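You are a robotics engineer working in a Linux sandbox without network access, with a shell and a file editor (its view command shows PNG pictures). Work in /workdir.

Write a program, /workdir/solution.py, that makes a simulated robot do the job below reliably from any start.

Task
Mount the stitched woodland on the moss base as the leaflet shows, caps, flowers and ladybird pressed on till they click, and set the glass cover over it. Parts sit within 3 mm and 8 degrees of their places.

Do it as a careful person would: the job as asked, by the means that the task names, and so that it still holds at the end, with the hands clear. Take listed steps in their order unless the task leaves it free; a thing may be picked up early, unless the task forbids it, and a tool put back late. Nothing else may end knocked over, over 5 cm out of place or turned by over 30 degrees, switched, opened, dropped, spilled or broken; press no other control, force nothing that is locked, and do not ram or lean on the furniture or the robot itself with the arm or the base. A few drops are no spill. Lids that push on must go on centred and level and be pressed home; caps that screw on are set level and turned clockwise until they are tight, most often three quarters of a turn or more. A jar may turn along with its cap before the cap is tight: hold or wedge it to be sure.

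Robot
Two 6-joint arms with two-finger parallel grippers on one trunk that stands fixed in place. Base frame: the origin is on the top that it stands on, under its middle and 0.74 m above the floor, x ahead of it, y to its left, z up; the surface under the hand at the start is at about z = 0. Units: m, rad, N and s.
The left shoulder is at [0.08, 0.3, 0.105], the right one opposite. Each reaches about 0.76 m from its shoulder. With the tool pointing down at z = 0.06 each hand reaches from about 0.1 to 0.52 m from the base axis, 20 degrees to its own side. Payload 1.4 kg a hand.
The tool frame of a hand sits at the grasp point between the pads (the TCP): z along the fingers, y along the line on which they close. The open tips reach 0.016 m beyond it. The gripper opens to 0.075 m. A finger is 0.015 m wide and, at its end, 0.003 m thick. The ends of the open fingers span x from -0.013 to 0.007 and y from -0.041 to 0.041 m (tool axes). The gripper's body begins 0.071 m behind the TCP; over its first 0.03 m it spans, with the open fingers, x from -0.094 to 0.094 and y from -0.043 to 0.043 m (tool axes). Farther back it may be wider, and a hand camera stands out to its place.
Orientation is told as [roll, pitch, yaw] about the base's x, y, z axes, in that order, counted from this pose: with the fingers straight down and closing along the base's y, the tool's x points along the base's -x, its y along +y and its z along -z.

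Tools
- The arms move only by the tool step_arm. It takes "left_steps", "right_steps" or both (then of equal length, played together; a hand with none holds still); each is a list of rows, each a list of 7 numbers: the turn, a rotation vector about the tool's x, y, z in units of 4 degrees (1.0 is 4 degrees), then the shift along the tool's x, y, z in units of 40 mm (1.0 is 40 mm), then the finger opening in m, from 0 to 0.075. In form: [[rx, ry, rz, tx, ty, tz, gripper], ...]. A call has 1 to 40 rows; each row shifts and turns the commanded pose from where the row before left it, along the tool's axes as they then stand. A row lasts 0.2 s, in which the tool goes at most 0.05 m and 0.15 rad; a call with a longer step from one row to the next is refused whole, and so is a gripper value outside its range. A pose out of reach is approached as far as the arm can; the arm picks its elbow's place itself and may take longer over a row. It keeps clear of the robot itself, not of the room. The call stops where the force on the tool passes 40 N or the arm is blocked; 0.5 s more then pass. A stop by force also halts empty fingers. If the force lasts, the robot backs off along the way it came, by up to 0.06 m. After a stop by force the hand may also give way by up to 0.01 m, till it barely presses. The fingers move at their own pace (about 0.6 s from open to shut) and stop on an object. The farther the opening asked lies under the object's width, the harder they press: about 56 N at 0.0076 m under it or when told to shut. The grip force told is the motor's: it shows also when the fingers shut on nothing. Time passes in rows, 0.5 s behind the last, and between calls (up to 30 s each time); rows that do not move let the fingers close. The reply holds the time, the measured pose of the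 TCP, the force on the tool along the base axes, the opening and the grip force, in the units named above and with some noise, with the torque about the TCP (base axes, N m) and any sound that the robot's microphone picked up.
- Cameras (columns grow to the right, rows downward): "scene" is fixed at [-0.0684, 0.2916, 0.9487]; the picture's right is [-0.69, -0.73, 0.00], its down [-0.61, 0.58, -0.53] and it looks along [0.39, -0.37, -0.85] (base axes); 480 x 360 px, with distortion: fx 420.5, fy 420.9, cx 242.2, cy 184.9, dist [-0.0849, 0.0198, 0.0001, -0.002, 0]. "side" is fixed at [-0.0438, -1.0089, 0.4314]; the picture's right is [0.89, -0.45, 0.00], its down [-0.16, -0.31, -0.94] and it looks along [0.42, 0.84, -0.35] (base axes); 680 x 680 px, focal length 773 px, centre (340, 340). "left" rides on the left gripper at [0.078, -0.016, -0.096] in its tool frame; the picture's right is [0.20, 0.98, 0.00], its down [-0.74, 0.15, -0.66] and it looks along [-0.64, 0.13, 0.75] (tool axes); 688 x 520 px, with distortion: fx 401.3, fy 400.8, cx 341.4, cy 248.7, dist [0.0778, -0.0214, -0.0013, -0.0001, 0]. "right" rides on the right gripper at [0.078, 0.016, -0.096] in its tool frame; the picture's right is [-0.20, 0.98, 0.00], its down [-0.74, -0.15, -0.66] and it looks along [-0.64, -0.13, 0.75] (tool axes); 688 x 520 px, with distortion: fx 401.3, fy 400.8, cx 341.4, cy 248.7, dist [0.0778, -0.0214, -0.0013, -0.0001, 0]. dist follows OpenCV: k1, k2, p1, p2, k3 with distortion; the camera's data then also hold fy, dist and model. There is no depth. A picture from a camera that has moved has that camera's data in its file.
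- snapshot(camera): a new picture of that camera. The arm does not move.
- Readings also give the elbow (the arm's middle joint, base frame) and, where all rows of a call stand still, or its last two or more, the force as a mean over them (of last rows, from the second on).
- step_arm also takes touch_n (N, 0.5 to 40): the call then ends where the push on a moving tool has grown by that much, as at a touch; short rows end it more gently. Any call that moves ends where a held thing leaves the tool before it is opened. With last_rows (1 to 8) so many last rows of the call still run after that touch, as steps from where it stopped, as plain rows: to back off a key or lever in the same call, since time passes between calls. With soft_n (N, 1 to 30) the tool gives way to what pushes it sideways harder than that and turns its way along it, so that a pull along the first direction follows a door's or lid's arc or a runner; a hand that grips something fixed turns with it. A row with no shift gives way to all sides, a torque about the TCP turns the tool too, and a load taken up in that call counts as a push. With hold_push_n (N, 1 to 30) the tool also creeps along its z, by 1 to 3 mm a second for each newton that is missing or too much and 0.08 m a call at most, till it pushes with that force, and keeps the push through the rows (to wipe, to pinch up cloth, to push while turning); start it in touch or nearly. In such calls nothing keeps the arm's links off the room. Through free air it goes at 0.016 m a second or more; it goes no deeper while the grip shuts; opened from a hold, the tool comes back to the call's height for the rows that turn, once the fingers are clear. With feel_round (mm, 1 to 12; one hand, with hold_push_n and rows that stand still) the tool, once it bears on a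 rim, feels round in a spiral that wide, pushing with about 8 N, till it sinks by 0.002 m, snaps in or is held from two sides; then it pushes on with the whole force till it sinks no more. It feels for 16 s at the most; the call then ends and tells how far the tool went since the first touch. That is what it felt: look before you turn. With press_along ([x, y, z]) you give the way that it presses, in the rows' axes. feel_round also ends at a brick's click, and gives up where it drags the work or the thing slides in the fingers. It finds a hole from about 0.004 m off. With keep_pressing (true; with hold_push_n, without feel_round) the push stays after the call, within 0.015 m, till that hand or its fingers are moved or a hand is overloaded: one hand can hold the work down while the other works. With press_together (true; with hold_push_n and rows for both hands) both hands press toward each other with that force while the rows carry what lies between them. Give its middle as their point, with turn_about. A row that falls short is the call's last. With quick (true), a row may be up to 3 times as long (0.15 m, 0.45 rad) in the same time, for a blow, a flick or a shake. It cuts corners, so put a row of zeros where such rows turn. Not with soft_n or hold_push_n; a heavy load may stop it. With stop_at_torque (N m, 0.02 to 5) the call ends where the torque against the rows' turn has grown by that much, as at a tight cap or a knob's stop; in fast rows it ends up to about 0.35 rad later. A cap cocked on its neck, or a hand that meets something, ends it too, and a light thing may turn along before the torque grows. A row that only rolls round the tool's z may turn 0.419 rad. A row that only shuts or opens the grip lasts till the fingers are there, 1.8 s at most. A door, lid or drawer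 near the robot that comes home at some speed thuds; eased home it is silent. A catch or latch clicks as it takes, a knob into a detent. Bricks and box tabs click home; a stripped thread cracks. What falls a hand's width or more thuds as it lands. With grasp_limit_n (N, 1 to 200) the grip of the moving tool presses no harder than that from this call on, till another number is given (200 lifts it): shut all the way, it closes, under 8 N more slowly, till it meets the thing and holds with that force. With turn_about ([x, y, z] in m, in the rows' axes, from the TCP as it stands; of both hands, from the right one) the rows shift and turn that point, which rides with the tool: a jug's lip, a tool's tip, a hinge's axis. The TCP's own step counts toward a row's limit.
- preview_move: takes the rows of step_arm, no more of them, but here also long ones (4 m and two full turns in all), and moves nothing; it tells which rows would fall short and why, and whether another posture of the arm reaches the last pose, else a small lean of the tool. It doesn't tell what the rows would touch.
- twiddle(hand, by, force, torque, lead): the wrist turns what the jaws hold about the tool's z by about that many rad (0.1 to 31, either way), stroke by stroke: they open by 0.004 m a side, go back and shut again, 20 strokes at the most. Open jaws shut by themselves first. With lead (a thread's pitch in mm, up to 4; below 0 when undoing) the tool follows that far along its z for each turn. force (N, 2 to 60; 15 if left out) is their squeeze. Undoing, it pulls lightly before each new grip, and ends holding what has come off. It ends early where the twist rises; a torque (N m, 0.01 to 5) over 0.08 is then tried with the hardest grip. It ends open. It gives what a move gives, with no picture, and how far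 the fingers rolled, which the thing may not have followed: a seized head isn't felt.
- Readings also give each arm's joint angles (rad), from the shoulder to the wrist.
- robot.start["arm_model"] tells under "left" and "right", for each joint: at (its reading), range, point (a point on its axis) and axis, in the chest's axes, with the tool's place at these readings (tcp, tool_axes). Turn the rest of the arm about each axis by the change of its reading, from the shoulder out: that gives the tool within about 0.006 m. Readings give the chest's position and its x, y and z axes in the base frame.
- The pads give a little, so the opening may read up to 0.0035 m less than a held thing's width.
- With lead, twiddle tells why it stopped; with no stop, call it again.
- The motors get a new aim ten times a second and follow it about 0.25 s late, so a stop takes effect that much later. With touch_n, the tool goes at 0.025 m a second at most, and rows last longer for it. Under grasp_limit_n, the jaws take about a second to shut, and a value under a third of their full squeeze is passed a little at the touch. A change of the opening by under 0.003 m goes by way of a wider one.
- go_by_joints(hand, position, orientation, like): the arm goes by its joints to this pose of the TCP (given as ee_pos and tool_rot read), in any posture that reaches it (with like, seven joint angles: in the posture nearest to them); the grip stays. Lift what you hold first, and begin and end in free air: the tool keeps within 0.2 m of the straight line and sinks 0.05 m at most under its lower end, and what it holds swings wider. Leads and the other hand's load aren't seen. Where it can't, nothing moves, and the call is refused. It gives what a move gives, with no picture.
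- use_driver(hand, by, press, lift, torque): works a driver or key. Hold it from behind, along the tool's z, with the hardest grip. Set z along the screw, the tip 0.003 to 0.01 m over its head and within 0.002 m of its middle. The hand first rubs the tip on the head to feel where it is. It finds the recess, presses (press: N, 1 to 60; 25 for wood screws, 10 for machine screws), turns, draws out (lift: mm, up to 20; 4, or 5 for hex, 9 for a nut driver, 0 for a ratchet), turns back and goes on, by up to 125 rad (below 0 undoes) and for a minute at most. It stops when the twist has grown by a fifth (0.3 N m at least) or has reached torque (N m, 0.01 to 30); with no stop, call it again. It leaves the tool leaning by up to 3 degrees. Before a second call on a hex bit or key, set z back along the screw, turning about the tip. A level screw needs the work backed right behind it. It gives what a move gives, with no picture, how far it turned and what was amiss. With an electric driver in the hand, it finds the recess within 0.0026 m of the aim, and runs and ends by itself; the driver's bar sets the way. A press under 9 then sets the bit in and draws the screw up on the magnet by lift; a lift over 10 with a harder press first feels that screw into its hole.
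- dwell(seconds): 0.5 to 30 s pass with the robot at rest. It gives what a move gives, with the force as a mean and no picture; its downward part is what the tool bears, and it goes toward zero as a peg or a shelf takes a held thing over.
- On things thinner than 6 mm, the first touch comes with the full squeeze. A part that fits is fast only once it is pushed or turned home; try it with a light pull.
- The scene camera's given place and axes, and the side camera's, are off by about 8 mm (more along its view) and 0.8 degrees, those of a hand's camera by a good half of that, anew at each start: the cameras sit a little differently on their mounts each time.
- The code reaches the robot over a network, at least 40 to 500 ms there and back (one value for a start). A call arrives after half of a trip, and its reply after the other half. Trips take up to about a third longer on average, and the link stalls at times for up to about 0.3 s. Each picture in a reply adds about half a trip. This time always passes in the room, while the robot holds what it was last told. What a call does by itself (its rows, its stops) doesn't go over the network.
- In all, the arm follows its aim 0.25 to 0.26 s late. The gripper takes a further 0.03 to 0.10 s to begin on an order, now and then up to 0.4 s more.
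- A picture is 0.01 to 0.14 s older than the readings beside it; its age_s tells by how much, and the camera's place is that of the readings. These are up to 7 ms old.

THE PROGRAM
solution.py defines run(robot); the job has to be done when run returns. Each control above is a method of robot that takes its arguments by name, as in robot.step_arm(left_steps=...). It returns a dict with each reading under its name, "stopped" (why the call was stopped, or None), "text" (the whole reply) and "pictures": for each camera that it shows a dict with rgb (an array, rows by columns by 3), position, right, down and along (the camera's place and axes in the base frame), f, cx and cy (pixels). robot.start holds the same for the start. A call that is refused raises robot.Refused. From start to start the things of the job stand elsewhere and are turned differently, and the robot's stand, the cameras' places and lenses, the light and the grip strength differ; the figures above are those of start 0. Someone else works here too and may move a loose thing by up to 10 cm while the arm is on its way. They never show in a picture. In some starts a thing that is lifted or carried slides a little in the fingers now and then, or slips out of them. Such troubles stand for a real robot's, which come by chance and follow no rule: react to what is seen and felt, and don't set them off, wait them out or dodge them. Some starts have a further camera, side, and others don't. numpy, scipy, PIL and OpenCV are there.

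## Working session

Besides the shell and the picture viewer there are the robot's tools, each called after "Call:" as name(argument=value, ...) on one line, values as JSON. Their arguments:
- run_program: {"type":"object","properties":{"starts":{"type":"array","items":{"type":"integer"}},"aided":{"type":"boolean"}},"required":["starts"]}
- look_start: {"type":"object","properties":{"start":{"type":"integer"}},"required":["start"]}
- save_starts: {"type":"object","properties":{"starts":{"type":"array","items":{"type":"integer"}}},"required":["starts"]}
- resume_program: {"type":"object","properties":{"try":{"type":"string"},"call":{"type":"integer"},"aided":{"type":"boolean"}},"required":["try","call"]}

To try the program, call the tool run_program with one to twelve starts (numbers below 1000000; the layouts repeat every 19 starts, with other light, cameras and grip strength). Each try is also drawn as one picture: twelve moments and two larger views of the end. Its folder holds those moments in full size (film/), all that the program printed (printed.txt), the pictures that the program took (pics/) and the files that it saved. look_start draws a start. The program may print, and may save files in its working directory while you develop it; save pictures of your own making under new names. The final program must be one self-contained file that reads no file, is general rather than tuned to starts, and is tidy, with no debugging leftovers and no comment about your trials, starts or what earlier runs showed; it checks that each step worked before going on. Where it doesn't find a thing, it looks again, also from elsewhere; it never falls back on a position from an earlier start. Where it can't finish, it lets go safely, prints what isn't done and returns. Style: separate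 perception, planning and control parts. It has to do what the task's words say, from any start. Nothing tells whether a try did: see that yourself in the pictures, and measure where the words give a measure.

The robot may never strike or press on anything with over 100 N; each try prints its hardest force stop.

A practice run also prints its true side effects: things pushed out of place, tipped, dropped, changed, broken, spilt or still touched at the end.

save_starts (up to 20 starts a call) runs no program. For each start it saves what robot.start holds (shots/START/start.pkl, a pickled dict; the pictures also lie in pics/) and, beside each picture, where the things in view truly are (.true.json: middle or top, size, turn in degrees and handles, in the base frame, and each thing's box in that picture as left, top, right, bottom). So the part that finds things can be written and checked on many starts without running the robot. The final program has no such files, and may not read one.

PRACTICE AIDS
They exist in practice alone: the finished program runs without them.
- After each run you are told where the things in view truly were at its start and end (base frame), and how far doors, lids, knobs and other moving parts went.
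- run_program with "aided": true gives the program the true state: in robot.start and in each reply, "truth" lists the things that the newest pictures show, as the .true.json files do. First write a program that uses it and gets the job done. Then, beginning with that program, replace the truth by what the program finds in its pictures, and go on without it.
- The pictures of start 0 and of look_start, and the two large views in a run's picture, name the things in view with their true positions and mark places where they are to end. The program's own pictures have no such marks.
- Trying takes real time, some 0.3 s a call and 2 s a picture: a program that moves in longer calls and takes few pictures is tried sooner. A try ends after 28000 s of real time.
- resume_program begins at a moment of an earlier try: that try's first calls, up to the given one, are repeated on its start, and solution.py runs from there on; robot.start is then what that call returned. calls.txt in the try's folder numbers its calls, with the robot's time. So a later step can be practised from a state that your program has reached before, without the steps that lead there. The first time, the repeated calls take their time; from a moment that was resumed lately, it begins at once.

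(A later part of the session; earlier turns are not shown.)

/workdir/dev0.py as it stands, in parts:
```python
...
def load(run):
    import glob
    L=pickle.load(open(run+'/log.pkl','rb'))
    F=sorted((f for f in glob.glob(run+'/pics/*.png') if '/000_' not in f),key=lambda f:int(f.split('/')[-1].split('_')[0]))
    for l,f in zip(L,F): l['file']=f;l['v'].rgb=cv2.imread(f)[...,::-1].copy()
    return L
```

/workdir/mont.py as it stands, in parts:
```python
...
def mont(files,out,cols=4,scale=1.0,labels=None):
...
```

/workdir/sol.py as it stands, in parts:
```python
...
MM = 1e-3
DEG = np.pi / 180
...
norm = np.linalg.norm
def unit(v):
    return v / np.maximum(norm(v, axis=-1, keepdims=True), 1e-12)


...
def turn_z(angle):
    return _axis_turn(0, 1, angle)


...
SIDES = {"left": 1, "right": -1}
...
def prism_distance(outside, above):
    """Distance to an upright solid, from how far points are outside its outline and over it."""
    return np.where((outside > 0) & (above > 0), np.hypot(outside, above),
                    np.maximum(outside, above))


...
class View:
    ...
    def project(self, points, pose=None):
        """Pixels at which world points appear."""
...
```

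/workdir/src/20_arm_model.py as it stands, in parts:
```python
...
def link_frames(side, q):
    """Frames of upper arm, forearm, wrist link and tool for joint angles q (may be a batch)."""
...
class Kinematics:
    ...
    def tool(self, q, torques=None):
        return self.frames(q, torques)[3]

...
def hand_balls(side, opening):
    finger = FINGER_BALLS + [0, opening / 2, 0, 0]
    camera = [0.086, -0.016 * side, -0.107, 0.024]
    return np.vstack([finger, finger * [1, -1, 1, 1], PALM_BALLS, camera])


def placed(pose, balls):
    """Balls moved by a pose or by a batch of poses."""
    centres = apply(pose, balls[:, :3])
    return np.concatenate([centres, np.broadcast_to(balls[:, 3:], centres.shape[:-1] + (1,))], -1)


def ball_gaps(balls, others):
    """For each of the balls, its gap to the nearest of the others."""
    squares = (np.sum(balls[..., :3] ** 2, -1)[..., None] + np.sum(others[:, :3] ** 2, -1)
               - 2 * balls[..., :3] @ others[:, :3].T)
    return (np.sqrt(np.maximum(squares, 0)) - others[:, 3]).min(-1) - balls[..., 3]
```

```bash
cd /workdir && cat src/45_calibration.py src/60_paths.py src/70_arm.py
```

```text
# =============================================================================================
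# Perception: landmarks, and the calibration of the arms from them
# =============================================================================================

FINGER_TIP = np.array([5.0, 1.7, 13.5]) * MM


def finger_tips(opening):
    """Where the two finger tips that the camera sees are, in the tool's frame."""
    return (FINGER_TIP + Y * opening / 2) * np.array([[1, 1, 1], [1, -1, 1]])


def find_finger_tips(view):
    """Pixels of the tips of the dark fingers, which point up in the picture."""
    grey = view.rgb.mean(-1).astype(np.float32)
    tips = view.project(finger_tips(view.opening), CAMERA_MOUNT[SIDES[view.hand]])
    for tip in tips:
        for size, darkness in ((120, 0.3), (30, 0.5)):
            patch = cv2.resize(cv2.getRectSubPix(grey, (size, size), tuple(tip)), None,
                               fx=4, fy=4, interpolation=cv2.INTER_CUBIC)
            dark, light = np.percentile(patch, 3), np.median(patch[:2 * size])
            mask = patch <= dark + darkness * (light - dark)
            _, labels, stats, _ = cv2.connectedComponentsWithStats(mask.astype(np.uint8))
            rows, columns = np.nonzero(labels == 1 + np.argmax(stats[1:, cv2.CC_STAT_AREA]))
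            tip += (np.array([columns[:1600].mean(), rows[:1600].mean()]) + 0.5) / 4 - size / 2
    return tips


def nudged(pose, change):
    """The pose after a small shift (mm) and turn (degrees) along its own axes."""
    step = turn(change[3:] * DEG)
    step[:3, 3] = change[:3] * MM
    return pose @ step


def resect(view, points, pixels, doubt):
    """The camera pose near the view's own from which the points appear at the pixels."""
    def residuals(change):
        miss = view.project(points, nudged(view.pose, change)) - pixels
        return np.r_[soften(miss.ravel() / 0.2, doubt), change / doubt * [1, 1, 1, 4, 4, 4]]

    return nudged(view.pose, least_squares(residuals, np.zeros(6), rounds=20))


@lru_cache
def rim_template(slot):
    """The light rim of a round socket or of a slot, as seen from above."""
    x, y, _ = np.moveaxis(square_grid(12, 0.25), -1, 0)
    away = np.hypot(x, y) - 5.5
    if slot:
        away = np.minimum(np.hypot(np.maximum(abs(x) - 8.3, 0), abs(y) - 4.4),
                          np.hypot(x + 8.3, np.maximum(abs(y) - 4.4, 0)))
    return np.exp(-away ** 2).astype(np.float32)


def match_socket_pattern(spots):
    """Turn and shift, as complex numbers, that lay the sockets on the spots, or None."""
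    spots, sockets = spots[:, 0] + 1j * spots[:, 1], SOCKETS[:, 0] + 1j * SOCKETS[:, 1]
    i, j = np.nonzero(~np.eye(len(spots), dtype=bool))
    a, b = np.triu_indices(len(sockets), 1)
    gain = (spots[i] - spots[j])[:, None] / (sockets[a] - sockets[b])
    offset = spots[i, None] - gain * sockets[a]
    likely = abs(np.log(abs(gain))) < 0.2
    if not likely.any():
        return None
    gain, offset = gain[likely], offset[likely]
    miss = abs((gain[:, None] * sockets + offset[:, None])[..., None] - spots).min(-1)
    score = np.maximum(1 - (miss / (6 * MM)) ** 2, 0).sum(-1)
    best = np.argmax(score)
    return (gain[best], offset[best]) if score[best] > 5.3 else None


def find_sockets(view, near):
    """Finds the empty base: its rough pose, and which sockets show at which pixels; or None."""
    grid = square_grid(0.15, MM) + [near[0], near[1], BASE_HEIGHT]
    green = sample(view.rgb[..., 1], view.project(grid))
    dark = green < 0.5 * np.percentile(green[110:190, 110:190], 70)
    _, _, stats, middles = cv2.connectedComponentsWithStats(dark.astype(np.uint8), connectivity=4)
    holes = (stats[:, cv2.CC_STAT_AREA] > 30) & (stats[:, 2:4].max(1) < 22)
    match = match_socket_pattern(middles[holes][:30] * MM + grid[0, 0, :2])
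    if match is None:
        return None
    gain, offset = match
    base = shift([offset.real, offset.imag, BASE_HEIGHT]) @ turn_z(np.angle(gain))
    pixels = view.project(apply(base, SOCKETS * abs(gain)))
    seen = np.ones(len(SOCKETS), bool)
    pale = view.rgb[..., 0].astype(np.float32) + view.rgb[..., 2]
    for search in (5 * MM, 3 * MM, 2 * MM):
        pose = resect(view, apply(base, SOCKETS[seen]), pixels[seen], 15.0)
        for k, socket in enumerate(SOCKETS):
            window = view.project(apply(base, socket + square_grid(12 * MM + search, MM / 4)), pose)
            patch = sample(pale, window)
            score, move = best_match(np.maximum(patch - np.median(patch), 0),
                                     rim_template(k >= FIRST_SLOT))
            seen[k] = score > 0.7 and view.contains(window).all()
            pixels[k] = view.project(apply(base, socket + np.r_[move, 0] * MM / 4), pose)
    return (base, np.flatnonzero(seen), pixels[seen]) if seen.sum() >= 5 else None


def find_features(view):
    """Distinct spots of a picture outside the fingers: their bearings and descriptions."""
    grey = cv2.cvtColor(view.rgb, cv2.COLOR_RGB2GRAY)
    rows, columns = np.indices(grey.shape)
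    u, v = view.project(finger_tips(0)[0], CAMERA_MOUNT[SIDES[view.hand]])
    free = abs(columns - u) > 0.85 * (rows - v + 45)
    spots, descriptions = cv2.SIFT_create(500, contrastThreshold=0.03).detectAndCompute(
        grey, free.astype(np.uint8))
    if not spots:
        return np.zeros((0, 3)), np.zeros((0, 128), np.float32)
    return view.bearings(np.array([spot.pt for spot in spots]) - 0.25), unit(np.sqrt(descriptions))


def ray_gaps(eyes_a, rays_a, eyes_b, rays_b):
    """For pairs of rays: the angle by which they miss each other, and where they come closest."""
    across = np.cross(rays_a, rays_b)
    sine = np.maximum(norm(across, axis=-1), 1e-6)
    between = eyes_b - eyes_a
    along_a = np.sum(np.cross(between, rays_b) * across, -1) / sine ** 2
    along_b = np.sum(np.cross(between, rays_a) * across, -1) / sine ** 2
    gap = np.sum(between * across, -1) / sine
    return gap / np.maximum(np.hypot(along_a, along_b), 0.1), eyes_a + rays_a * along_a[:, None]


def match_features(views):
    """Rows of (view a, bearing in a, view b, bearing in b) for spots that two views share."""
    features = [find_features(view) for view in views]
    rows = [np.zeros((0, 8))]
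    for a, b in itertools.combinations(range(len(views)), 2):
        (bearings_a, words_a), (bearings_b, words_b) = features[a], features[b]
        if min(len(words_a), len(words_b)) < 2:
            continue
        unlike = 1 - words_a @ words_b.T
        first, second = np.partition(unlike, 1, axis=1)[:, :2].T
        in_a, in_b = bearings_a, bearings_b[unlike.argmin(1)]
        rays_a, rays_b = in_a @ views[a].pose[:3, :3].T, in_b @ views[b].pose[:3, :3].T
        gap, point = ray_gaps(views[a].eye, rays_a, views[b].eye, rays_b)
        good = np.flatnonzero((first < 0.6 * second) & (first < 0.08) & (abs(gap) < 0.025)
                              & (abs(point[:, 2] - 0.1) < 0.14)
                              & (angle_between(rays_a, rays_b) > 0.1))
        if len(good) >= 3:
            good = good[::1 + len(good) // 12]
            rows.append(np.c_[np.full(len(good), a), in_a[good], np.full(len(good), b), in_b[good]])
    return np.concatenate(rows)


class Calibration:
    """Estimates the errors of both arms and the pose of the base from what the cameras saw."""

    def __init__(self):
        self.arms = {hand: Kinematics(side) for hand, side in SIDES.items()}
        self.base = None
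        self.views, self.tips, self.sockets = [], [], []
        self.matches = np.zeros((0, 8))

    def camera_pose(self, view):
        return self.arms[view.hand].tool(view.q) @ self.arms[view.hand].mount

    def solve(self, tolerance):
        """Refits; misses over the tolerance (pixels) count less.  Returns the sockets' miss."""
        hands = np.array([view.hand for view in self.views])
        q = np.array([view.q for view in self.views])
        torques = gravity_torques(q)
        a, b = self.matches[:, 0].astype(int), self.matches[:, 4].astype(int)
        base_before = self.base

        def unpack(x):
            arms = {hand: Kinematics(SIDES[hand], errors)
                    for hand, errors in zip(SIDES, np.split(x[3:], 2))}
            return arms, base_before @ shift([x[0] / 100, x[1] / 100, 0]) @ turn_z(x[2] / 20)

        def misses(x):
            arms, base = unpack(x)
            poses = np.zeros((len(q), 4, 4))
            for hand, arm in arms.items():
                own = hands == hand
                poses[own] = arm.tool(q[own], torques[own]) @ arm.mount
            sockets = [view.project(apply(base, SOCKETS[seen]), poses[self.views.index(view)])
                       - pixels for view, seen, pixels in self.sockets]
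            tips = [view.project(finger_tips(view.opening), arms[view.hand].mount) - pixels
                    for view, pixels in self.tips]
            gaps, _ = ray_gaps(
                poses[a, :3, 3], np.einsum("nij,nj->ni", poses[a, :3, :3], self.matches[:, 1:4]),
                poses[b, :3, 3], np.einsum("nij,nj->ni", poses[b, :3, :3], self.matches[:, 5:]))
            return np.concatenate(sockets).ravel(), np.ravel(tips), gaps * self.views[0].focal[0]

        def residuals(x):
            sockets, tips, gaps = misses(x)
            return np.r_[soften(np.r_[sockets, gaps], tolerance), 4 * soften(tips, tolerance), x]

        x = least_squares(residuals, np.r_[0, 0, 0, self.arms["left"].errors,
                                           self.arms["right"].errors], rounds=12)
        self.arms, self.base = unpack(x)
        for view in self.views:
            view.pose = self.camera_pose(view)
        self.last = misses(x)
        return np.median(abs(misses(x)[0]))


# =============================================================================================
# Planning: free space, paths and points of view
# =============================================================================================

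JOINT_MARGIN = 0.05
TRAVEL_GAP = 0.02
JOINT_LEVERS = np.array([0.45, 0.45, 0.35, 0.26, 0.2, 0.14])


class Trouble(Exception):
    """A step could not be planned, or did not turn out as planned."""


class Space:
    """The room that one hand, in the given state, has among everything else."""

    def __init__(self, scene, hand, ignore=(), other="as it stands"):
        self.scene, self.hand = scene, hand
        self.groups = [placed(part.pose, part.shape.balls) for part in scene.resting()
                       if part not in ignore]
        other = scene.other(hand) if other == "as it stands" else other
        if other is not None:
            balls = other.balls(other.q)
            links = sum(map(len, LINK_BALLS))
            self.groups += [balls[:-links], balls[-links:] + [0, 0, 0, 0.01]]
        self.bounds = []
        for group in self.groups:
            middle = (group[:, :3].min(0) + group[:, :3].max(0)) / 2
            self.bounds.append((middle, np.max(norm(group[:, :3] - middle, axis=1) + group[:, 3])))

    def gaps(self, balls):
        """For each ball, its gap to the nearest obstacle; exact up to a few centimetres."""
        flat = balls.reshape(-1, 4)
        gaps = self.scene.fixed_distance(flat[:, :3]) - flat[:, 3]
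        centres, reach = flat[:, :3].copy(), flat[:, 3] + 1.5 * TRAVEL_GAP
        squares = np.sum(centres ** 2, 1)
        for group, (middle, radius) in zip(self.groups, self.bounds):
            near = np.flatnonzero(squares - centres @ (2 * middle) + middle @ middle
                                  < (radius + reach) ** 2)
            for some in np.array_split(near, 1 + len(near) // 4000):
                gaps[some] = np.minimum(gaps[some], ball_gaps(flat[some], group))
        return gaps.reshape(balls.shape[:-1])

    def clearance(self, postures):
        """The arm's least gap to anything for each row of joint angles; -1 if out of range."""
        result = np.full(len(postures), -1.0)
        valid = np.flatnonzero(joint_room(postures) > 0)
        for some in np.array_split(valid, 1 + len(valid) // 300):
            if len(some):
                result[some] = self.gaps(self.hand.balls(postures[some])).min(-1)
        return result

    def postures(self, tools):
        """Joint angles for the tool poses, NaN where they come too near the joints' ends."""
        q = self.hand.kinematics.motors(tools)
        return np.where((joint_room(q) > JOINT_MARGIN)[..., None], q, np.nan)


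def plan_path(space, goal, rng):
    """Corners of a path in joint space from where the hand is to the goal (a lazy roadmap)."""
    ends = np.array([space.hand.q, goal])
    ends[0] = np.clip(ends[0], JOINT_LOW + 0.002, JOINT_HIGH - 0.002)
    end_gaps = space.clearance(ends)

    def passable(a, b, wanted):
        way = np.linspace(a, b, 3 + int(abs(b - a) @ JOINT_LEVERS / 0.02))
        from_ends = norm((way[:, None] - ends) * JOINT_LEVERS, axis=-1)
        needed = np.minimum(wanted, (end_gaps - 2 * MM + 0.08 * from_ends).min(1))
        return bool(np.all(space.clearance(way) >= needed))

    if passable(*ends, TRAVEL_GAP):
        return [goal]
    for count, spread, wanted in ((60, 0.3, TRAVEL_GAP), (150, 0.5, TRAVEL_GAP),
                                  (200, 0.6, TRAVEL_GAP / 2)):
        tools = space.hand.kinematics.tool(ends)
        backed = [shift(Z * up) @ tools @ shift(-Z * back)
                  for up, back in ((0.05, 0), (0.1, 0), (0, 0.05), (0, 0.1))]
        raised = [ends - [0, lift, bend, 0, 0, 0] for lift, bend in ((0.3, 0), (0, 0.4), (0.3, 0.4))]
        between = ends[0] + (ends[1] - ends[0]) * np.clip(rng.uniform(-0.3, 1.3, (count, 1)), 0, 1)
        scattered = between + rng.normal([0, -0.7, -0.5, 0, 0, 0], 1, (count, 6)) * spread
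        nodes = np.vstack([space.postures(np.concatenate(backed)), *raised, scattered])
        nodes = nodes[joint_room(nodes) > JOINT_MARGIN]
        nodes = np.vstack([ends, nodes[space.clearance(nodes) > min(wanted, end_gaps.min())]])
        lengths = norm((nodes[:, None] - nodes) * JOINT_LEVERS, axis=-1) + 0.05
        checked = set()
        for _ in range(2 * count):
            before = dijkstra(lengths, indices=0, return_predecessors=True)[1]
            if before[1] < 0:
                break
            route = [1]
            while route[0] != 0:
                route.insert(0, before[route[0]])
            for edge in zip(route, route[1:]):
                if edge not in checked and not passable(*nodes[list(edge)], wanted):
                    lengths[edge] = lengths[edge[::-1]] = np.inf
                    break
                checked.add(edge)
            else:
                return list(nodes[route[1:]])
    raise Trouble(f"no free way for the {space.hand.name} hand")


def hidden_share(eyes, targets, balls):
    """For each eye, the share of the target points that the balls hide from it."""
    hidden = np.zeros((len(targets), len(eyes)), bool)
    for row, target in zip(hidden, targets):
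        lines, offsets = eyes - target, balls[:, :3] - target
        along = np.clip(unit(lines) @ offsets.T, 0, norm(lines, axis=1)[:, None])
        squares = np.sum(offsets ** 2, 1) - 2 * along * (unit(lines) @ offsets.T) + along ** 2
        row[:] = np.any(squares < (balls[:, 3] + 1.5 * MM) ** 2, 1)
    return hidden.mean(0)


def plan_looks(space, targets, liking, rng, distances=(0.14, 0.34), count=5000):
    """Postures from which the camera sees the target points, best first.

    liking rates the vectors from the targets to the camera; higher is better.
    """
    hand, middle = space.hand, np.mean(targets, 0)
    around = (turn_z(rng.uniform(-np.pi, np.pi, count))
              @ turn_y(np.pi / 2 + np.arcsin(rng.uniform(0.05, 1, count)))
              @ shift(-Z * rng.uniform(*distances, (count, 1)))
              @ turn_z(rng.uniform(-np.pi, np.pi, count)))
    # The camera aims past the targets, which then show above the finger tips.
    cameras = shift(middle) @ around @ turn_x(-rng.uniform(0.15, 0.35, count))
    postures = space.postures(cameras @ inverse(hand.kinematics.mount))
    valid = ~np.isnan(postures[:, 0])
    eyes, postures = cameras[valid, :3, 3], postures[valid]
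    score = liking(eyes - middle) - 0.3 * norm((postures - hand.q) * JOINT_LEVERS, axis=1)
    if space.groups:
        score -= 3 * hidden_share(eyes, targets, np.vstack(space.groups))
    for some in np.array_split(np.argsort(-score), 1 + len(score) // 40):
        yield from postures[some][space.clearance(postures[some]) > TRAVEL_GAP]


# =============================================================================================
# Control: one arm
# =============================================================================================

class Arm:
    """Moves one arm and keeps its Hand in the scene up to date.

    The joints are soft and have friction: each trails its aim by a dead band, and presses in
    proportion to how far the aim lies beyond that.
    """

    TRAIL_FORTH = np.array([4.2, 16, 10, 9, 11, 10]) * MM
    TRAIL_BACK = np.array([-4.5, -21, -17, -10, -11, -10]) * MM
    GEAR_PLAY = np.array([0.48, 0.05, 0.035, 0.045, 0.07, 0.13])     # as shares of the trail
    STIFFNESS = np.array([80, 80, 80, 10, 10, 10])                   # N m per rad

    def __init__(self, robot, scene, name, rng):
        self.robot, self.scene, self.name, self.rng = robot, scene, name, rng
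        self.hand, self.side = scene.hands[name], SIDES[name]
        self.aim = self.motors = self.read_motors(robot.start)
        self.grip = float(np.clip(robot.start[f"{name}_width"], 0, FULL_OPENING))
        self.aim_known = False
        self.note(robot.start)

    def read_motors(self, reply):
        roll, pitch, yaw = reply[f"{self.name}_tool_rot"]
        return backward(self.side, shift(reply[f"{self.name}_ee_pos"])
                        @ turn_z(yaw) @ turn_y(pitch) @ turn_x(roll) @ TOOL_DOWN)

    def note(self, reply):
        self.reply = reply
        self.motors = self.read_motors(reply)
        if reply.get("stopped"):
            self.aim, self.aim_known = self.motors, False
        self.hand.q = self.motors - self.GEAR_PLAY * self.trail
        self.hand.opening = reply[f"{self.name}_width"]

    @property
    def trail(self):
        return np.clip(self.aim - self.motors, 1.3 * self.TRAIL_BACK, 1.3 * self.TRAIL_FORTH)

    def send(self, aims, **options):
        """Plays joint aims, one a row.  Raises Trouble if the robot stops short."""
        for first in range(0, len(aims), 40):
            some = np.vstack([self.aim, *aims[first:first + 40]])
            tools = forward(self.side, some)
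            rows = [[*map(float, turn_vector(step) / (4 * DEG)), *map(float, step[:3, 3] / 0.04),
                     self.grip] for step in inverse(tools[:-1]) @ tools[1:]]
            reply = self.robot.step_arm(**{f"{self.name}_steps": rows}, **options)
            self.aim = some[-1]
            self.note(reply)
            if reply.get("stopped"):
                raise Trouble(f"the {self.name} arm stopped: {reply['stopped']}")

    def fix_aim(self):
        """Gives the arm an absolute aim where it stands, as rows only ever change the aim."""
        q, side = np.clip(self.motors, JOINT_LOW + 0.02, JOINT_HIGH - 0.02), self.side
        tool = forward(side, q)
        r = tool @ TOOL_DOWN
        angles = [np.arctan2(r[2, 1], r[2, 2]), -np.arcsin(r[2, 0]), np.arctan2(r[1, 0], r[0, 0])]
        like = [-side * q[0], q[1], 0, q[2], q[3], side * q[4] + np.pi / 2, -side * q[5]]
        try:
            reply = self.robot.go_by_joints(hand=self.name, position=tool[:3, 3].tolist(),
                                            orientation=list(map(float, angles)),
                                            like=list(map(float, like)))
        except self.robot.Refused:
            return
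        self.aim, self.aim_known = q, True
        self.note(reply)

    def ramp(self, start, end, pace):
        """Joint aims from start to end, eased, no row being longer than the pace (m)."""
        tools = forward(self.side, np.linspace(start, end, 13))
        steps = inverse(tools[:-1]) @ tools[1:]
        length = 12 * max(max(norm(step[:3, 3]), norm(turn_vector(step)) / 3) for step in steps)
        count = int(length / pace) + 2
        speeds = np.minimum(np.minimum(np.arange(count), np.arange(count)[::-1]) + 1, 2)
        return list(start + (end - start) * (np.cumsum(speeds) / speeds.sum())[:, None])

    def ahead(self, move):
        """How far the aim must lead each joint for it to make the move."""
        lead = np.where(move > 0, self.TRAIL_FORTH, self.TRAIL_BACK)
        return np.where(abs(move) > 1.5 * MM, lead, 0.8 * self.trail)

    def travel(self, goal, ignore=()):
        """Goes to the joint angles by a free way."""
        space = Space(self.scene, self.hand, ignore)
        if not self.aim_known and space.clearance(self.hand.q[None])[0] > 8 * MM:
            self.fix_aim()
        corners = [self.aim, *plan_path(space, goal, self.rng)]
        corners[-1] = goal + 0.7 * self.ahead(goal - corners[-2])
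        pace = 0.04 if self.hand.load is None else 0.028
        self.send([aim for a, b in zip(corners, corners[1:]) for aim in [*self.ramp(a, b, pace), b]])

    def glide(self, tool, pace=6 * MM, force=(0, 0, 0)):
        """Moves the tool straight to the pose, where it may push with the force (N)."""
        start = self.hand.tool
        swing = turn_vector(inverse(start) @ tool)
        way = tool[:3, 3] - start[:3, 3]
        count = 2 + int(max(norm(way), norm(swing) / 6) / pace)
        shares = np.linspace(0, 1, count + 1)
        path = self.hand.kinematics.motors(np.array(
            [shift(way * share) @ start @ turn(swing * share) for share in shares]))
        if np.isnan(path).any() or joint_room(path[-1]) < 0.005:
            raise Trouble(f"out of the {self.name} hand's reach")
        lead = np.array([self.ahead(move * count) for move in np.diff(path, axis=0)])
        push = jacobian(self.side, path[-1], np.zeros(3)).T @ force / self.STIFFNESS
        aims = path[1:] + lead * (1 + self.GEAR_PLAY) + push * shares[1:, None]
        self.send([self.motors + 0.8 * lead[0], *aims])

    def set_grip(self, opening, **options):
        self.grip = float(np.clip(opening, 0, FULL_OPENING))
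        self.send([self.aim], **options)

    def look(self, wait=0.0):
        if wait:
            self.note(self.robot.dwell(seconds=wait))
        picture = self.robot.snapshot(camera=self.name)["pictures"][self.name]
        view = View(self.name, picture, self.hand.opening)
        self.motors = view.q
        self.hand.q = view.q = view.q - self.GEAR_PLAY * self.trail
        view.pose = self.hand.tool @ self.hand.kinematics.mount
        return view
```

```bash
cd /workdir && cat solution.py fake.py truth.py mont.py
```

```text
import sys;sys.path.insert(0,'/workdir')
from dev0 import *
def run(robot):
    robot=Log(robot);n=startno();CC=pickle.load(open('/workdir/CC.pkl','rb'));C=CC['runs/006_start%d'%n]
    rng=np.random.default_rng(n);S=Scene();S.base=C.base
    for h in SIDES: S.hands[h].kinematics=C.arms[h]
    A={h:Arm(robot,S,h,rng) for h in SIDES}
    b=C.truth;W=C.base@inverse(shift([*b['centre'][:2],.034])@turn_z((b['yaw']-.4)*DEG))
    os.chdir('/workdir');cw=os.environ.get('PWD');import truth;T=truth.things(n);os.chdir(HERE)
    sy=[t for t in T if t['name']=='tall toadstool stalk'][0]['centre'][1]
    S.set_clutter(rule_clutter(sy,.02));S.holder=shift([.325,sy-.005,0]);S.holder_size=np.array([.23,.29])
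    for t in T:
        if t['name']=='moss base': continue
        c=apply(W,np.array(t['centre']));z0,z1=t['foot_top_z'];r=max(t['size'][:2])/2
        B=np.array([[0,0,z,r] for z in np.linspace(z0,max(z0,z1-r*.6),5)])
        if r>.05: B=np.array([[0,0,z,.1] for z in (0,.03,.075)]+[[0,0,.17,.025]]+[[.05*np.cos(a),.05*np.sin(a),.11,.045] for a in np.arange(8)*np.pi/4])
        p=Part(t['name'],Shape(B),shift([c[0],c[1],0]));p.c=c;p.t=t;S.parts.append(p)
    rest=lambda s:np.array([.7*s,-.3,1.35,1.3,0,0])
    for a in A.values():
        a.glide(shift(Z*.04)@a.hand.tool@turn_y(-.1),.02);a.set_grip(0);a.travel(rest(a.side))
    for p in S.parts:
        big=p.name=='glass cover'
        a=A['left' if p.c[1]>0 else 'right'];done=[]
        for k in range(3):
            t0=time.process_time();sp=Space(S,a.hand);g=sp.groups
            def lik(v): return -2*unit(v)[:,2]-4*norm(v,axis=1)-sum(.6*np.maximum(unit(v)@d,0)**3 for d in done)-3*hidden_share(v+p.c,[p.c],np.vstack(Space(S,a.hand,[p]).groups))
            for q in itertools.islice(plan_looks(sp,p.c[None],lik,rng,(.24,.4) if big else (.09,.22),8000),3):
                try: t1=time.process_time();a.travel(q)
                except Trouble as e: print(p.name,e);continue
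                v=a.look(.5);done.append(unit(v.eye-p.c));robot.add(v,p.name,c=p.c,t=p.t,err=a.hand.q-q,cpu=(t1-t0,time.process_time()-t1));break
        if p is S.parts[-1] or (S.parts[S.parts.index(p)+1].c[1]>0)!=(p.c[1]>0): a.travel(rest(a.side))
HERE=os.getcwd()
"""kinematic stand-in for the robot, to catch crashes early"""
from sol import *
class Fake:
    class Refused(Exception): pass
    def __init__(s):
        s.T={h:forward(k,np.array([0,.433,1.33,1.386,0,0])) for h,k in SIDES.items()};s.g={h:.075 for h in SIDES};s.start=s.rep();s.rows=0
    def rep(s):
        from scipy.spatial.transform import Rotation as Rot
        r={'stopped':None,'text':''}
        for h in SIDES: r[h+'_ee_pos']=s.T[h][:3,3].copy();r[h+'_tool_rot']=Rot.from_matrix((s.T[h]@TOOL_DOWN)[:3,:3]).as_euler('xyz');r[h+'_width']=s.g[h]
        return r
    def step_arm(s,**k):
        for h in SIDES:
            for r in k.get(h+'_steps',[]):
                r=np.array(r);assert norm(r[:3])*4*DEG<=.15 and norm(r[3:6])*.04<=.05,r
                s.T[h]=s.T[h]@shift(r[3:6]*.04)@turn(r[:3]*4*DEG);s.g[h]=r[6];s.rows+=1
        return s.rep()
    def go_by_joints(s,**k): return s.rep()
    def dwell(s,**k): return s.rep()
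    def snapshot(s,camera):
        T=s.T[camera]@CAMERA_MOUNT[SIDES[camera]]
        return {'pictures':{camera:dict(rgb=np.zeros((520,688,3),np.uint8),position=T[:3,3],right=T[:3,0],down=T[:3,1],along=T[:3,2],f=401,cx=341,cy=248)}}
import json,glob,sys
def things(i):
    T={}
    for f in glob.glob(f'shots/{i}/pics/*.true.json'):
        for t in json.load(open(f))['things']:
            T[(t['name'],tuple(t['centre']))]=t
    return list(T.values())
if __name__=='__main__':
    from collections import defaultdict
    D=defaultdict(list)
    for i in range(19):
        for t in things(i): D[(t['name'],tuple(t['size']))].append((i,t))
    for k in sorted(D):
        print(k)
        print('   ',' '.join(f"{i}:({t['centre'][0]*1000:.0f},{t['centre'][1]*1000:.0f},{t['foot_top_z'][0]*1000:.0f}|{t['yaw']:.0f}{'' if t['tilt']==0 else ',T%d'%t['tilt']})" for i,t in D[k]))
    print({k for v in D.values() for i,t in v for k in t})
import sys,cv2,numpy as np
def mont(files,out,cols=4,scale=1.0,labels=None):
    ims=[cv2.imread(f) if isinstance(f,str) else f for f in files]
    ims=[cv2.resize(i,None,fx=scale,fy=scale,interpolation=cv2.INTER_AREA if scale<1 else cv2.INTER_CUBIC) for i in ims]
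    h=max(i.shape[0] for i in ims);w=max(i.shape[1] for i in ims)
    rows=(len(ims)+cols-1)//cols
    M=np.zeros((rows*h,cols*w,3),np.uint8)
    for k,i in enumerate(ims):
        i=i.copy()
        l=labels[k] if labels else (files[k][-28:] if isinstance(files[k],str) else str(k))
        cv2.putText(i,l,(3,12),0,0.4,(0,0,0),3);cv2.putText(i,l,(3,12),0,0.4,(0,255,255),1)
        M[k//cols*h:k//cols*h+i.shape[0],k%cols*w:k%cols*w+i.shape[1]]=i
    cv2.imwrite(out,M)
if __name__=='__main__':
    mont(sys.argv[4:],sys.argv[1],int(sys.argv[2]),float(sys.argv[3]))
```

```bash
cd /workdir && cat > t1.py <<'E'
from dev0 import *
for r in (0,1):
    L=load('runs/011_start%d'%r)
    for i,l in enumerate(L):
        if abs(l['err']).max()>.03: print(r,i,l['n'],l['tag'],l['err'],l['v'].q-l['err'])
    print(len(L),np.median(abs(np.array([l['err'] for l in L])),0))
E
python3 t1.py; grep -n -i -E "stop|reach|short" runs/011_start1/calls.txt | cut -c1-260 | head -20; ls runs/011_start1; sed -n 1,8p runs/011_start1/calls.txt | cut -c1-300
```

```text
0 33 113 toadstool cap [-0.004 -0.016 -0.013 -0.061 -0.013 -0.031] [-0.288  0.219  1.934  0.754  0.827 -1.529]
0 37 125 toadstool cap [ 0.005 -0.002 -0.014 -0.012  0.037  0.002] [-0.446 -0.629  2.491  0.82   0.633 -0.811]
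0 41 139 toadstool cap [ 0.45   0.242 -0.141  0.058 -0.45   1.185] [-0.633 -0.544  2.411  1.28   0.555 -1.233]
45 [0.006 0.005 0.007 0.006 0.01  0.006]
1 37 127 toadstool cap [ 0.054 -0.291 -0.017 -0.027 -0.036  0.059] [-2.277 -0.256  2.468  1.434  0.642 -1.465]
1 38 130 toadstool cap [ 0.142 -0.338  0.003 -0.093 -0.114  0.182] [-2.048 -0.439  2.489  1.378  0.761 -1.632]
1 39 134 flower head [ 0.008  0.021 -0.032  0.042 -0.038 -0.031] [ 0.152 -0.03   2.315  0.643  0.865 -0.44 ]
42 [0.006 0.006 0.006 0.008 0.009 0.006]
calls.txt
film
film.png
log.pkl
pics
printed.txt
solution.py
1 2.1 s step_arm
2 3.9 s step_arm
3 5.2 s go_by_joints
4 8.5 s step_arm
5 10.4 s step_arm
6 12.0 s step_arm
7 15.2 s step_arm
8 18.6 s step_arm
```

```bash
cd /workdir && cat > t1.py <<'E'
from dev0 import *
for r in (0,1):
    L=load('runs/011_start%d'%r)
    R=[]
    for i,l in enumerate(L):
        v=l['v'];s=SIDES[v.hand]
        out=[]
        for q in (v.q-l['err'],v.q):
            *links,tool=link_frames(s,q)
            hb=placed(tool,hand_balls(s,0))
            up=placed(links[0],np.array([[0,0,z,.04] for z in np.linspace(0,.264,8)]))
            x,y,z=hb[:,:3].T
            feet=prism_distance(np.hypot(x - 0.06, abs(y) - 0.3) - 0.05, z - 0.10)-hb[:,3]
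            out+=[ball_gaps(hb,up).min(),feet.min()]
        R.append((min(out[:2]),i,np.array(out),abs(l['err']).max(),tool[:3,3]))
    for x in sorted(R,key=lambda x:x[0])[:8]: print(r,*x[1:])
    print([ (x[1],x[2],x[4]) for x in R if x[3]>.03])
E
python3 t1.py; cat runs/011_start1/printed.txt; sed -n 120,140p runs/011_start1/calls.txt
```

```text
0 5 [0.021 0.016 0.022 0.018] 0.014544645228811492 [ 0.084 -0.083  0.062]
0 37 [0.024 0.033 0.028 0.038] 0.03725651321757051 [ 0.269 -0.312  0.097]
0 31 [0.024 0.041 0.027 0.044] 0.01940388733018472 [ 0.138 -0.449  0.155]
0 41 [ 0.028  0.037 -0.009  0.05 ] 1.1853802149284705 [ 0.169 -0.305  0.088]
0 39 [0.042 0.045 0.042 0.045] 0.010329091916691513 [ 0.201 -0.258  0.059]
0 32 [0.053 0.07  0.055 0.073] 0.013795109814859208 [ 0.116 -0.452  0.148]
0 26 [0.054 0.06  0.055 0.061] 0.0101217150499745 [0.015 0.128 0.071]
0 4 [0.059 0.081 0.061 0.084] 0.008602623786564845 [ 0.096 -0.069  0.07 ]
[(33, array([0.2  , 0.254, 0.204, 0.267]), array([ 0.453, -0.323,  0.077])), (37, array([0.024, 0.033, 0.028, 0.038]), array([ 0.269, -0.312,  0.097])), (41, array([ 0.028,  0.037, -0.009,  0.05 ]), array([ 0.169, -0.305,  0.088]))]
1 37 [0.01  0.024 0.014 0.033] 0.2911376204719886 [0.054 0.195 0.076]
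1 36 [0.012 0.019 0.014 0.021] 0.016968751922271208 [0.174 0.22  0.064]
1 38 [0.015 0.031 0.017 0.039] 0.33771113817231513 [0.084 0.171 0.086]
1 30 [0.025 0.11  0.027 0.113] 0.019300010455455263 [ 0.114 -0.187  0.199]
1 33 [0.044 0.053 0.045 0.054] 0.00887004069708175 [0.231 0.14  0.064]
1 1 [0.051 0.061 0.053 0.063] 0.014098338156042334 [0.181 0.462 0.066]
1 0 [0.067 0.072 0.066 0.072] 0.013199448915580447 [0.119 0.492 0.068]
1 34 [0.076 0.086 0.077 0.087] 0.014839062621013754 [0.15  0.106 0.066]
[(37, array([0.01 , 0.024, 0.014, 0.033]), array([0.054, 0.195, 0.076])), (38, array([0.015, 0.031, 0.017, 0.039]), array([0.084, 0.171, 0.086])), (39, array([0.084, 0.089, 0.087, 0.093]), array([0.281, 0.446, 0.051]))]
flower head the left arm stopped: stopped in row 25 (left hand): the force on the tool passed its limit at 40 N (the readings are from after the stop); the commanded pose is now the measured one
120 299.7 s step_arm
121 301.8 s step_arm
122 307.8 s step_arm
123 309.2 s dwell
124 309.6 s snapshot
125 316.5 s step_arm
126 318.0 s dwell
127 318.5 s snapshot
128 321.1 s step_arm
129 322.6 s dwell
130 323.2 s snapshot
131 329.3 s step_arm
132 334.5 s step_arm
133 335.9 s dwell
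134 336.3 s snapshot
135 337.8 s go_by_joints
136 342.7 s step_arm
137 344.1 s dwell
138 344.5 s snapshot
139 348.9 s step_arm
140 350.4 s dwell
```

```bash
cd /workdir && cat > t2.py <<'E'
from dev0 import *
from mont import mont
def crop(l,half,px=300):
    v=l['v'];c=l['c'];d=unit(c-v.eye);r=unit(np.cross(d,Z));u=np.cross(d,r)
    t=np.linspace(-half,half,px);P=c+t[None,:,None]*r+t[:,None,None]*u
    return cv2.remap(v.rgb,v.project(P).astype(np.float32),None,cv2.INTER_CUBIC)[...,::-1].copy(),np.arcsin(-d[2])/DEG,norm(c-v.eye)
if __name__=='__main__':
  for r in (0,1):
    L=load('runs/011_start%d'%r);I=[];N=[]
    for i,l in enumerate(L):
        im,e,d=crop(l,max(l['t']['size'])*.6+.006,200);I.append(im);N.append('%d e%.0f d%.0f'%(i,e,d*1000))
    mont(I,'v/c%d.png'%r,9,1,N)
E
python3 t2.py
```

```text
(no output)
```

View /workdir/v/c0.png

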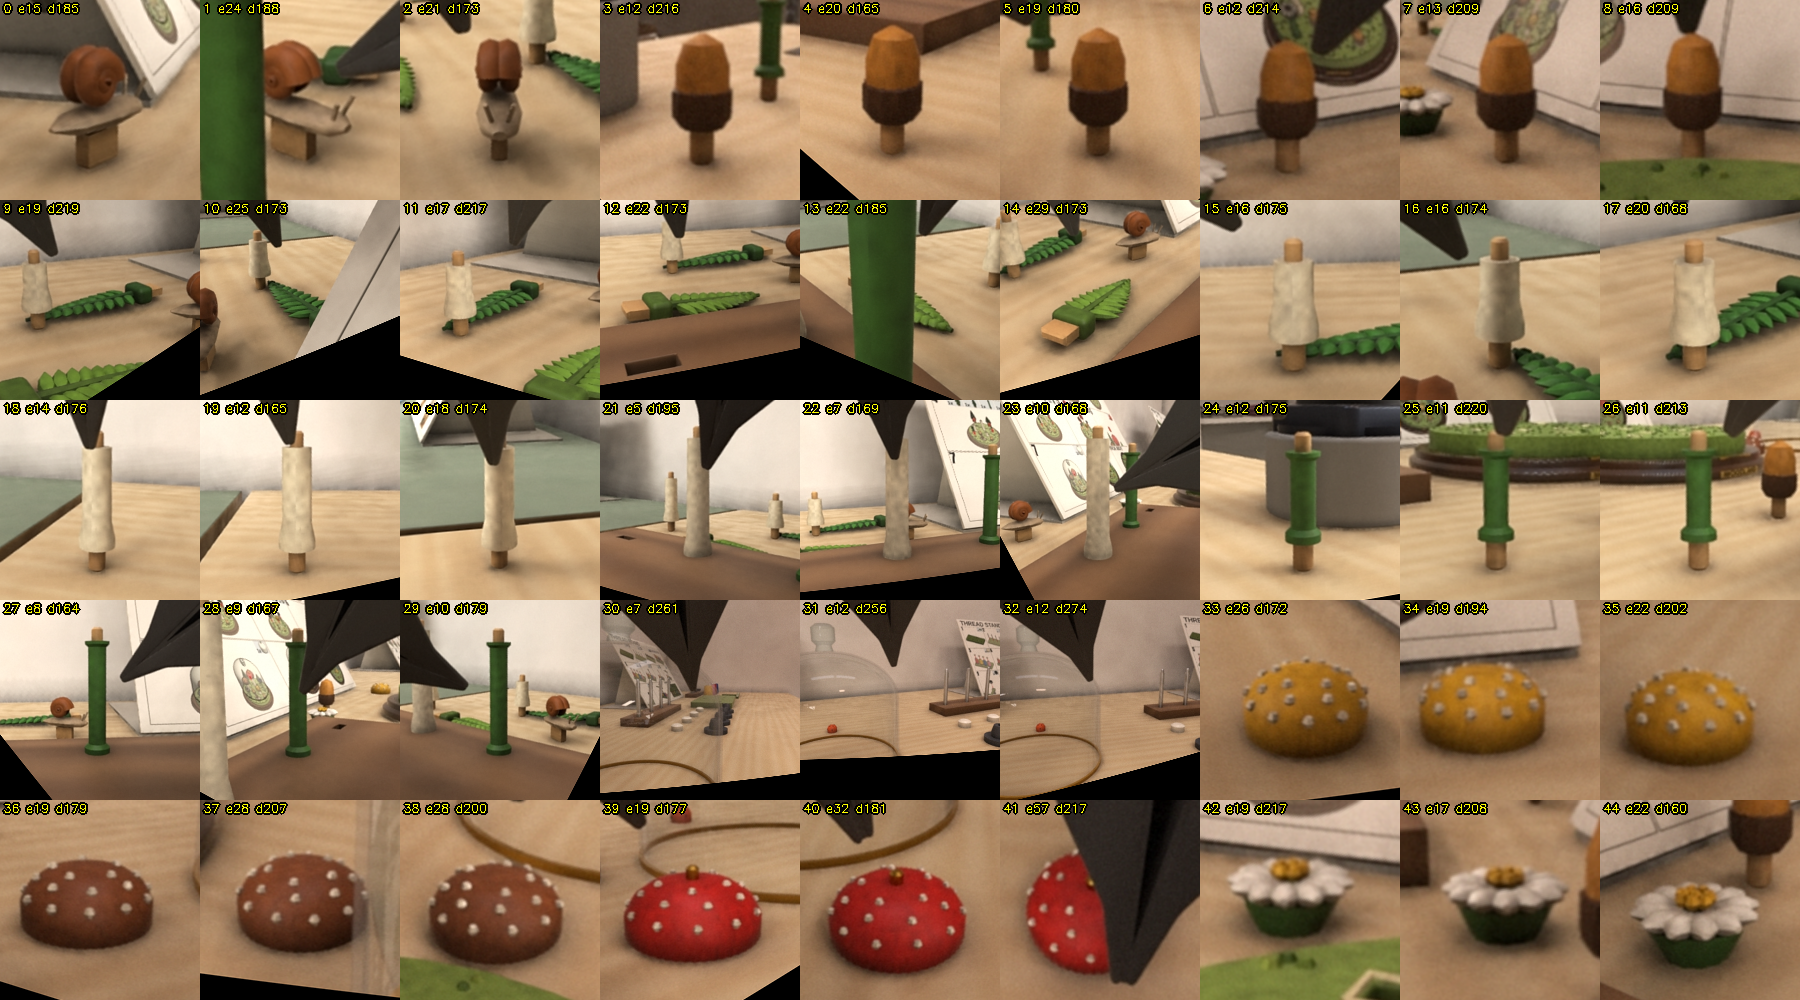

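View /workdir/v/c1.png

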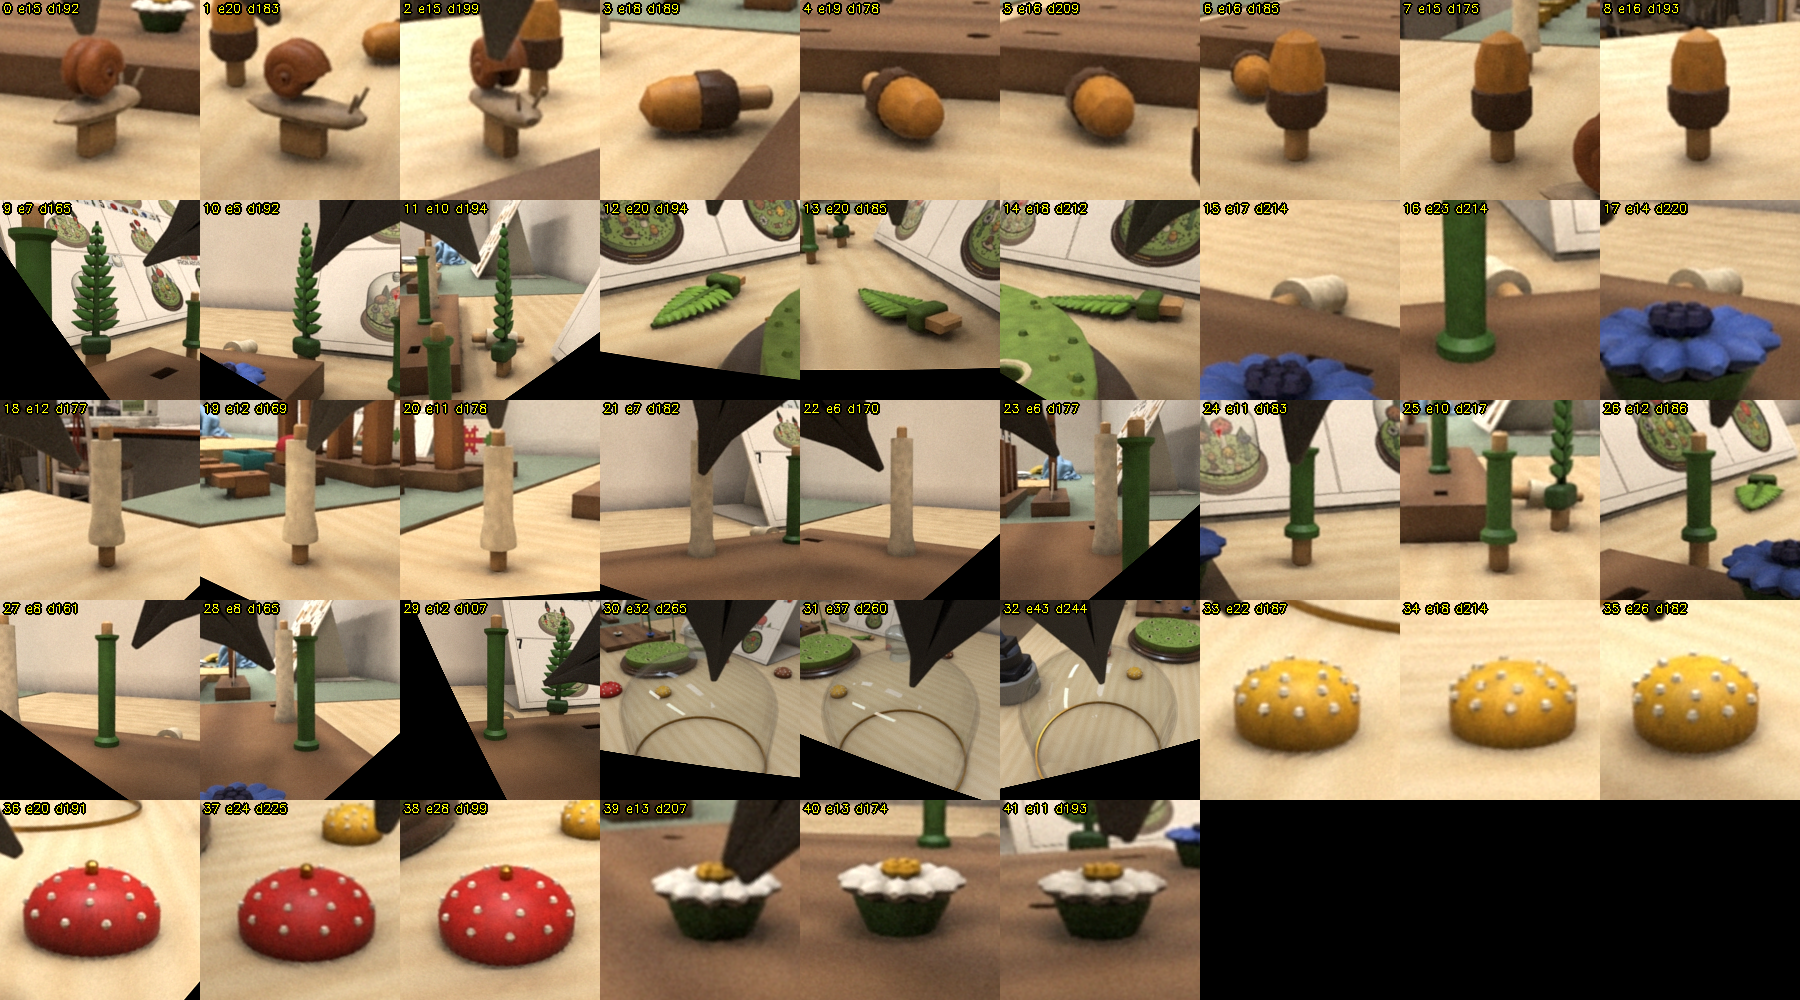

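```bash
cd /workdir && cat > t3.py <<'E'
from dev0 import *
from mont import mont
def vcrop(l,w,z0,z1,k=10,r=None,c=None):
    v=l['v'];c=(l['c'] if c is None else c)*[1,1,0];d=unit(c-v.eye)
    r=unit(np.cross(d,Z)) if r is None else r
    x=np.arange(-w*k,w*k)/k*MM;z=np.arange(z1*k,z0*k,-1)/k*MM
    P=c+x[None,:,None]*r+z[:,None,None]*Z
    im=cv2.remap(v.rgb,v.project(P).astype(np.float32),None,cv2.INTER_CUBIC)[...,::-1].copy()
    for xx in range(-w//5*5,w,5):
        for zz in range(z0//5*5,z1,5):
            p=((xx+w)*k,(z1-zz)*k);cv2.circle(im,p,2 if xx%10==0 and zz%10==0 else 1,(255,0,0),-1)
            if xx==0 and zz%10==0: cv2.putText(im,str(zz),(0,p[1]+4),0,.4,(255,0,0))
    return im
if __name__=='__main__':
    A=load('runs/011_start0');B=load('runs/011_start1')
    ax=lambda l:turn_z(l['t']['yaw']*DEG)[:3,0]
    mont([vcrop(l,13,-4,96) for l in (B[8],A[15],A[16],A[20],B[22],A[24],B[29])],'v/a.png',7,1,['']*7)
    for l in (B[1],B[9],B[22],B[29],A[0],A[33],A[36],A[39],A[42],B[40],A[30]): print(l['t'])
    mont([vcrop(B[1],28,-6,42,r=ax(B[1])),vcrop(A[2],28,-6,42),vcrop(B[40],28,6,54),vcrop(B[34],28,-10,38),vcrop(A[36],28,-10,38),vcrop(B[36],28,-10,38)],'v/b.png',3,1,['']*7)
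E
python3 t3.py
```

```text
{'name': 'stitched snail', 'centre': [0.17, 0.505, 0.018], 'size': [0.04, 0.014, 0.036], 'yaw': -15.0, 'tilt': 0, 'foot_top_z': [0.0, 0.037], 'box': [-2, 11, 73, 121]}
{'name': 'tall fern', 'centre': [0.48, 0.442, 0.05], 'size': [0.033, 0.012, 0.099], 'yaw': -123.0, 'tilt': 0, 'foot_top_z': [0.0, 0.099]}
{'name': 'tall toadstool stalk', 'centre': [0.421, 0.59, 0.05], 'size': [0.017, 0.017, 0.087], 'yaw': -90.0, 'tilt': 0, 'foot_top_z': [0.006, 0.093], 'box': [243, 392, 277, 502]}
{'name': 'tall flower stem', 'centre': [0.421, 0.52, 0.046], 'size': [0.014, 0.014, 0.079], 'yaw': -90.0, 'tilt': 0, 'foot_top_z': [0.006, 0.085]}
{'name': 'stitched snail', 'centre': [0.514, 0.139, 0.018], 'size': [0.04, 0.014, 0.036], 'yaw': -112.0, 'tilt': 0, 'foot_top_z': [0.0, 0.037], 'box': [-8, 214, 80, 268]}
{'name': 'toadstool cap', 'centre': [0.459, -0.292, 0.009], 'size': [0.034, 0.034, 0.018], 'yaw': 30.0, 'tilt': 0, 'foot_top_z': [0.0, 0.018]}
{'name': 'toadstool cap', 'centre': [0.321, -0.287, 0.01], 'size': [0.042, 0.042, 0.02], 'yaw': -137.0, 'tilt': 0, 'foot_top_z': [0.0, 0.02]}
{'name': 'toadstool cap', 'centre': [0.223, -0.298, 0.014], 'size': [0.052, 0.052, 0.027], 'yaw': -45.0, 'tilt': 0, 'foot_top_z': [0.0, 0.027]}
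{'name': 'flower head', 'centre': [0.464, -0.025, 0.009], 'size': [0.03, 0.03, 0.017], 'yaw': 169.0, 'tilt': 0, 'foot_top_z': [0.0, 0.017]}
{'name': 'flower head', 'centre': [0.297, 0.52, 0.027], 'size': [0.03, 0.03, 0.017], 'yaw': 150.0, 'tilt': 0, 'foot_top_z': [0.018, 0.035]}
{'name': 'glass cover', 'centre': [0.243, -0.502, 0.091], 'size': [0.19, 0.19, 0.181], 'yaw': 56.0, 'tilt': 0, 'foot_top_z': [0.0, 0.181]}
```

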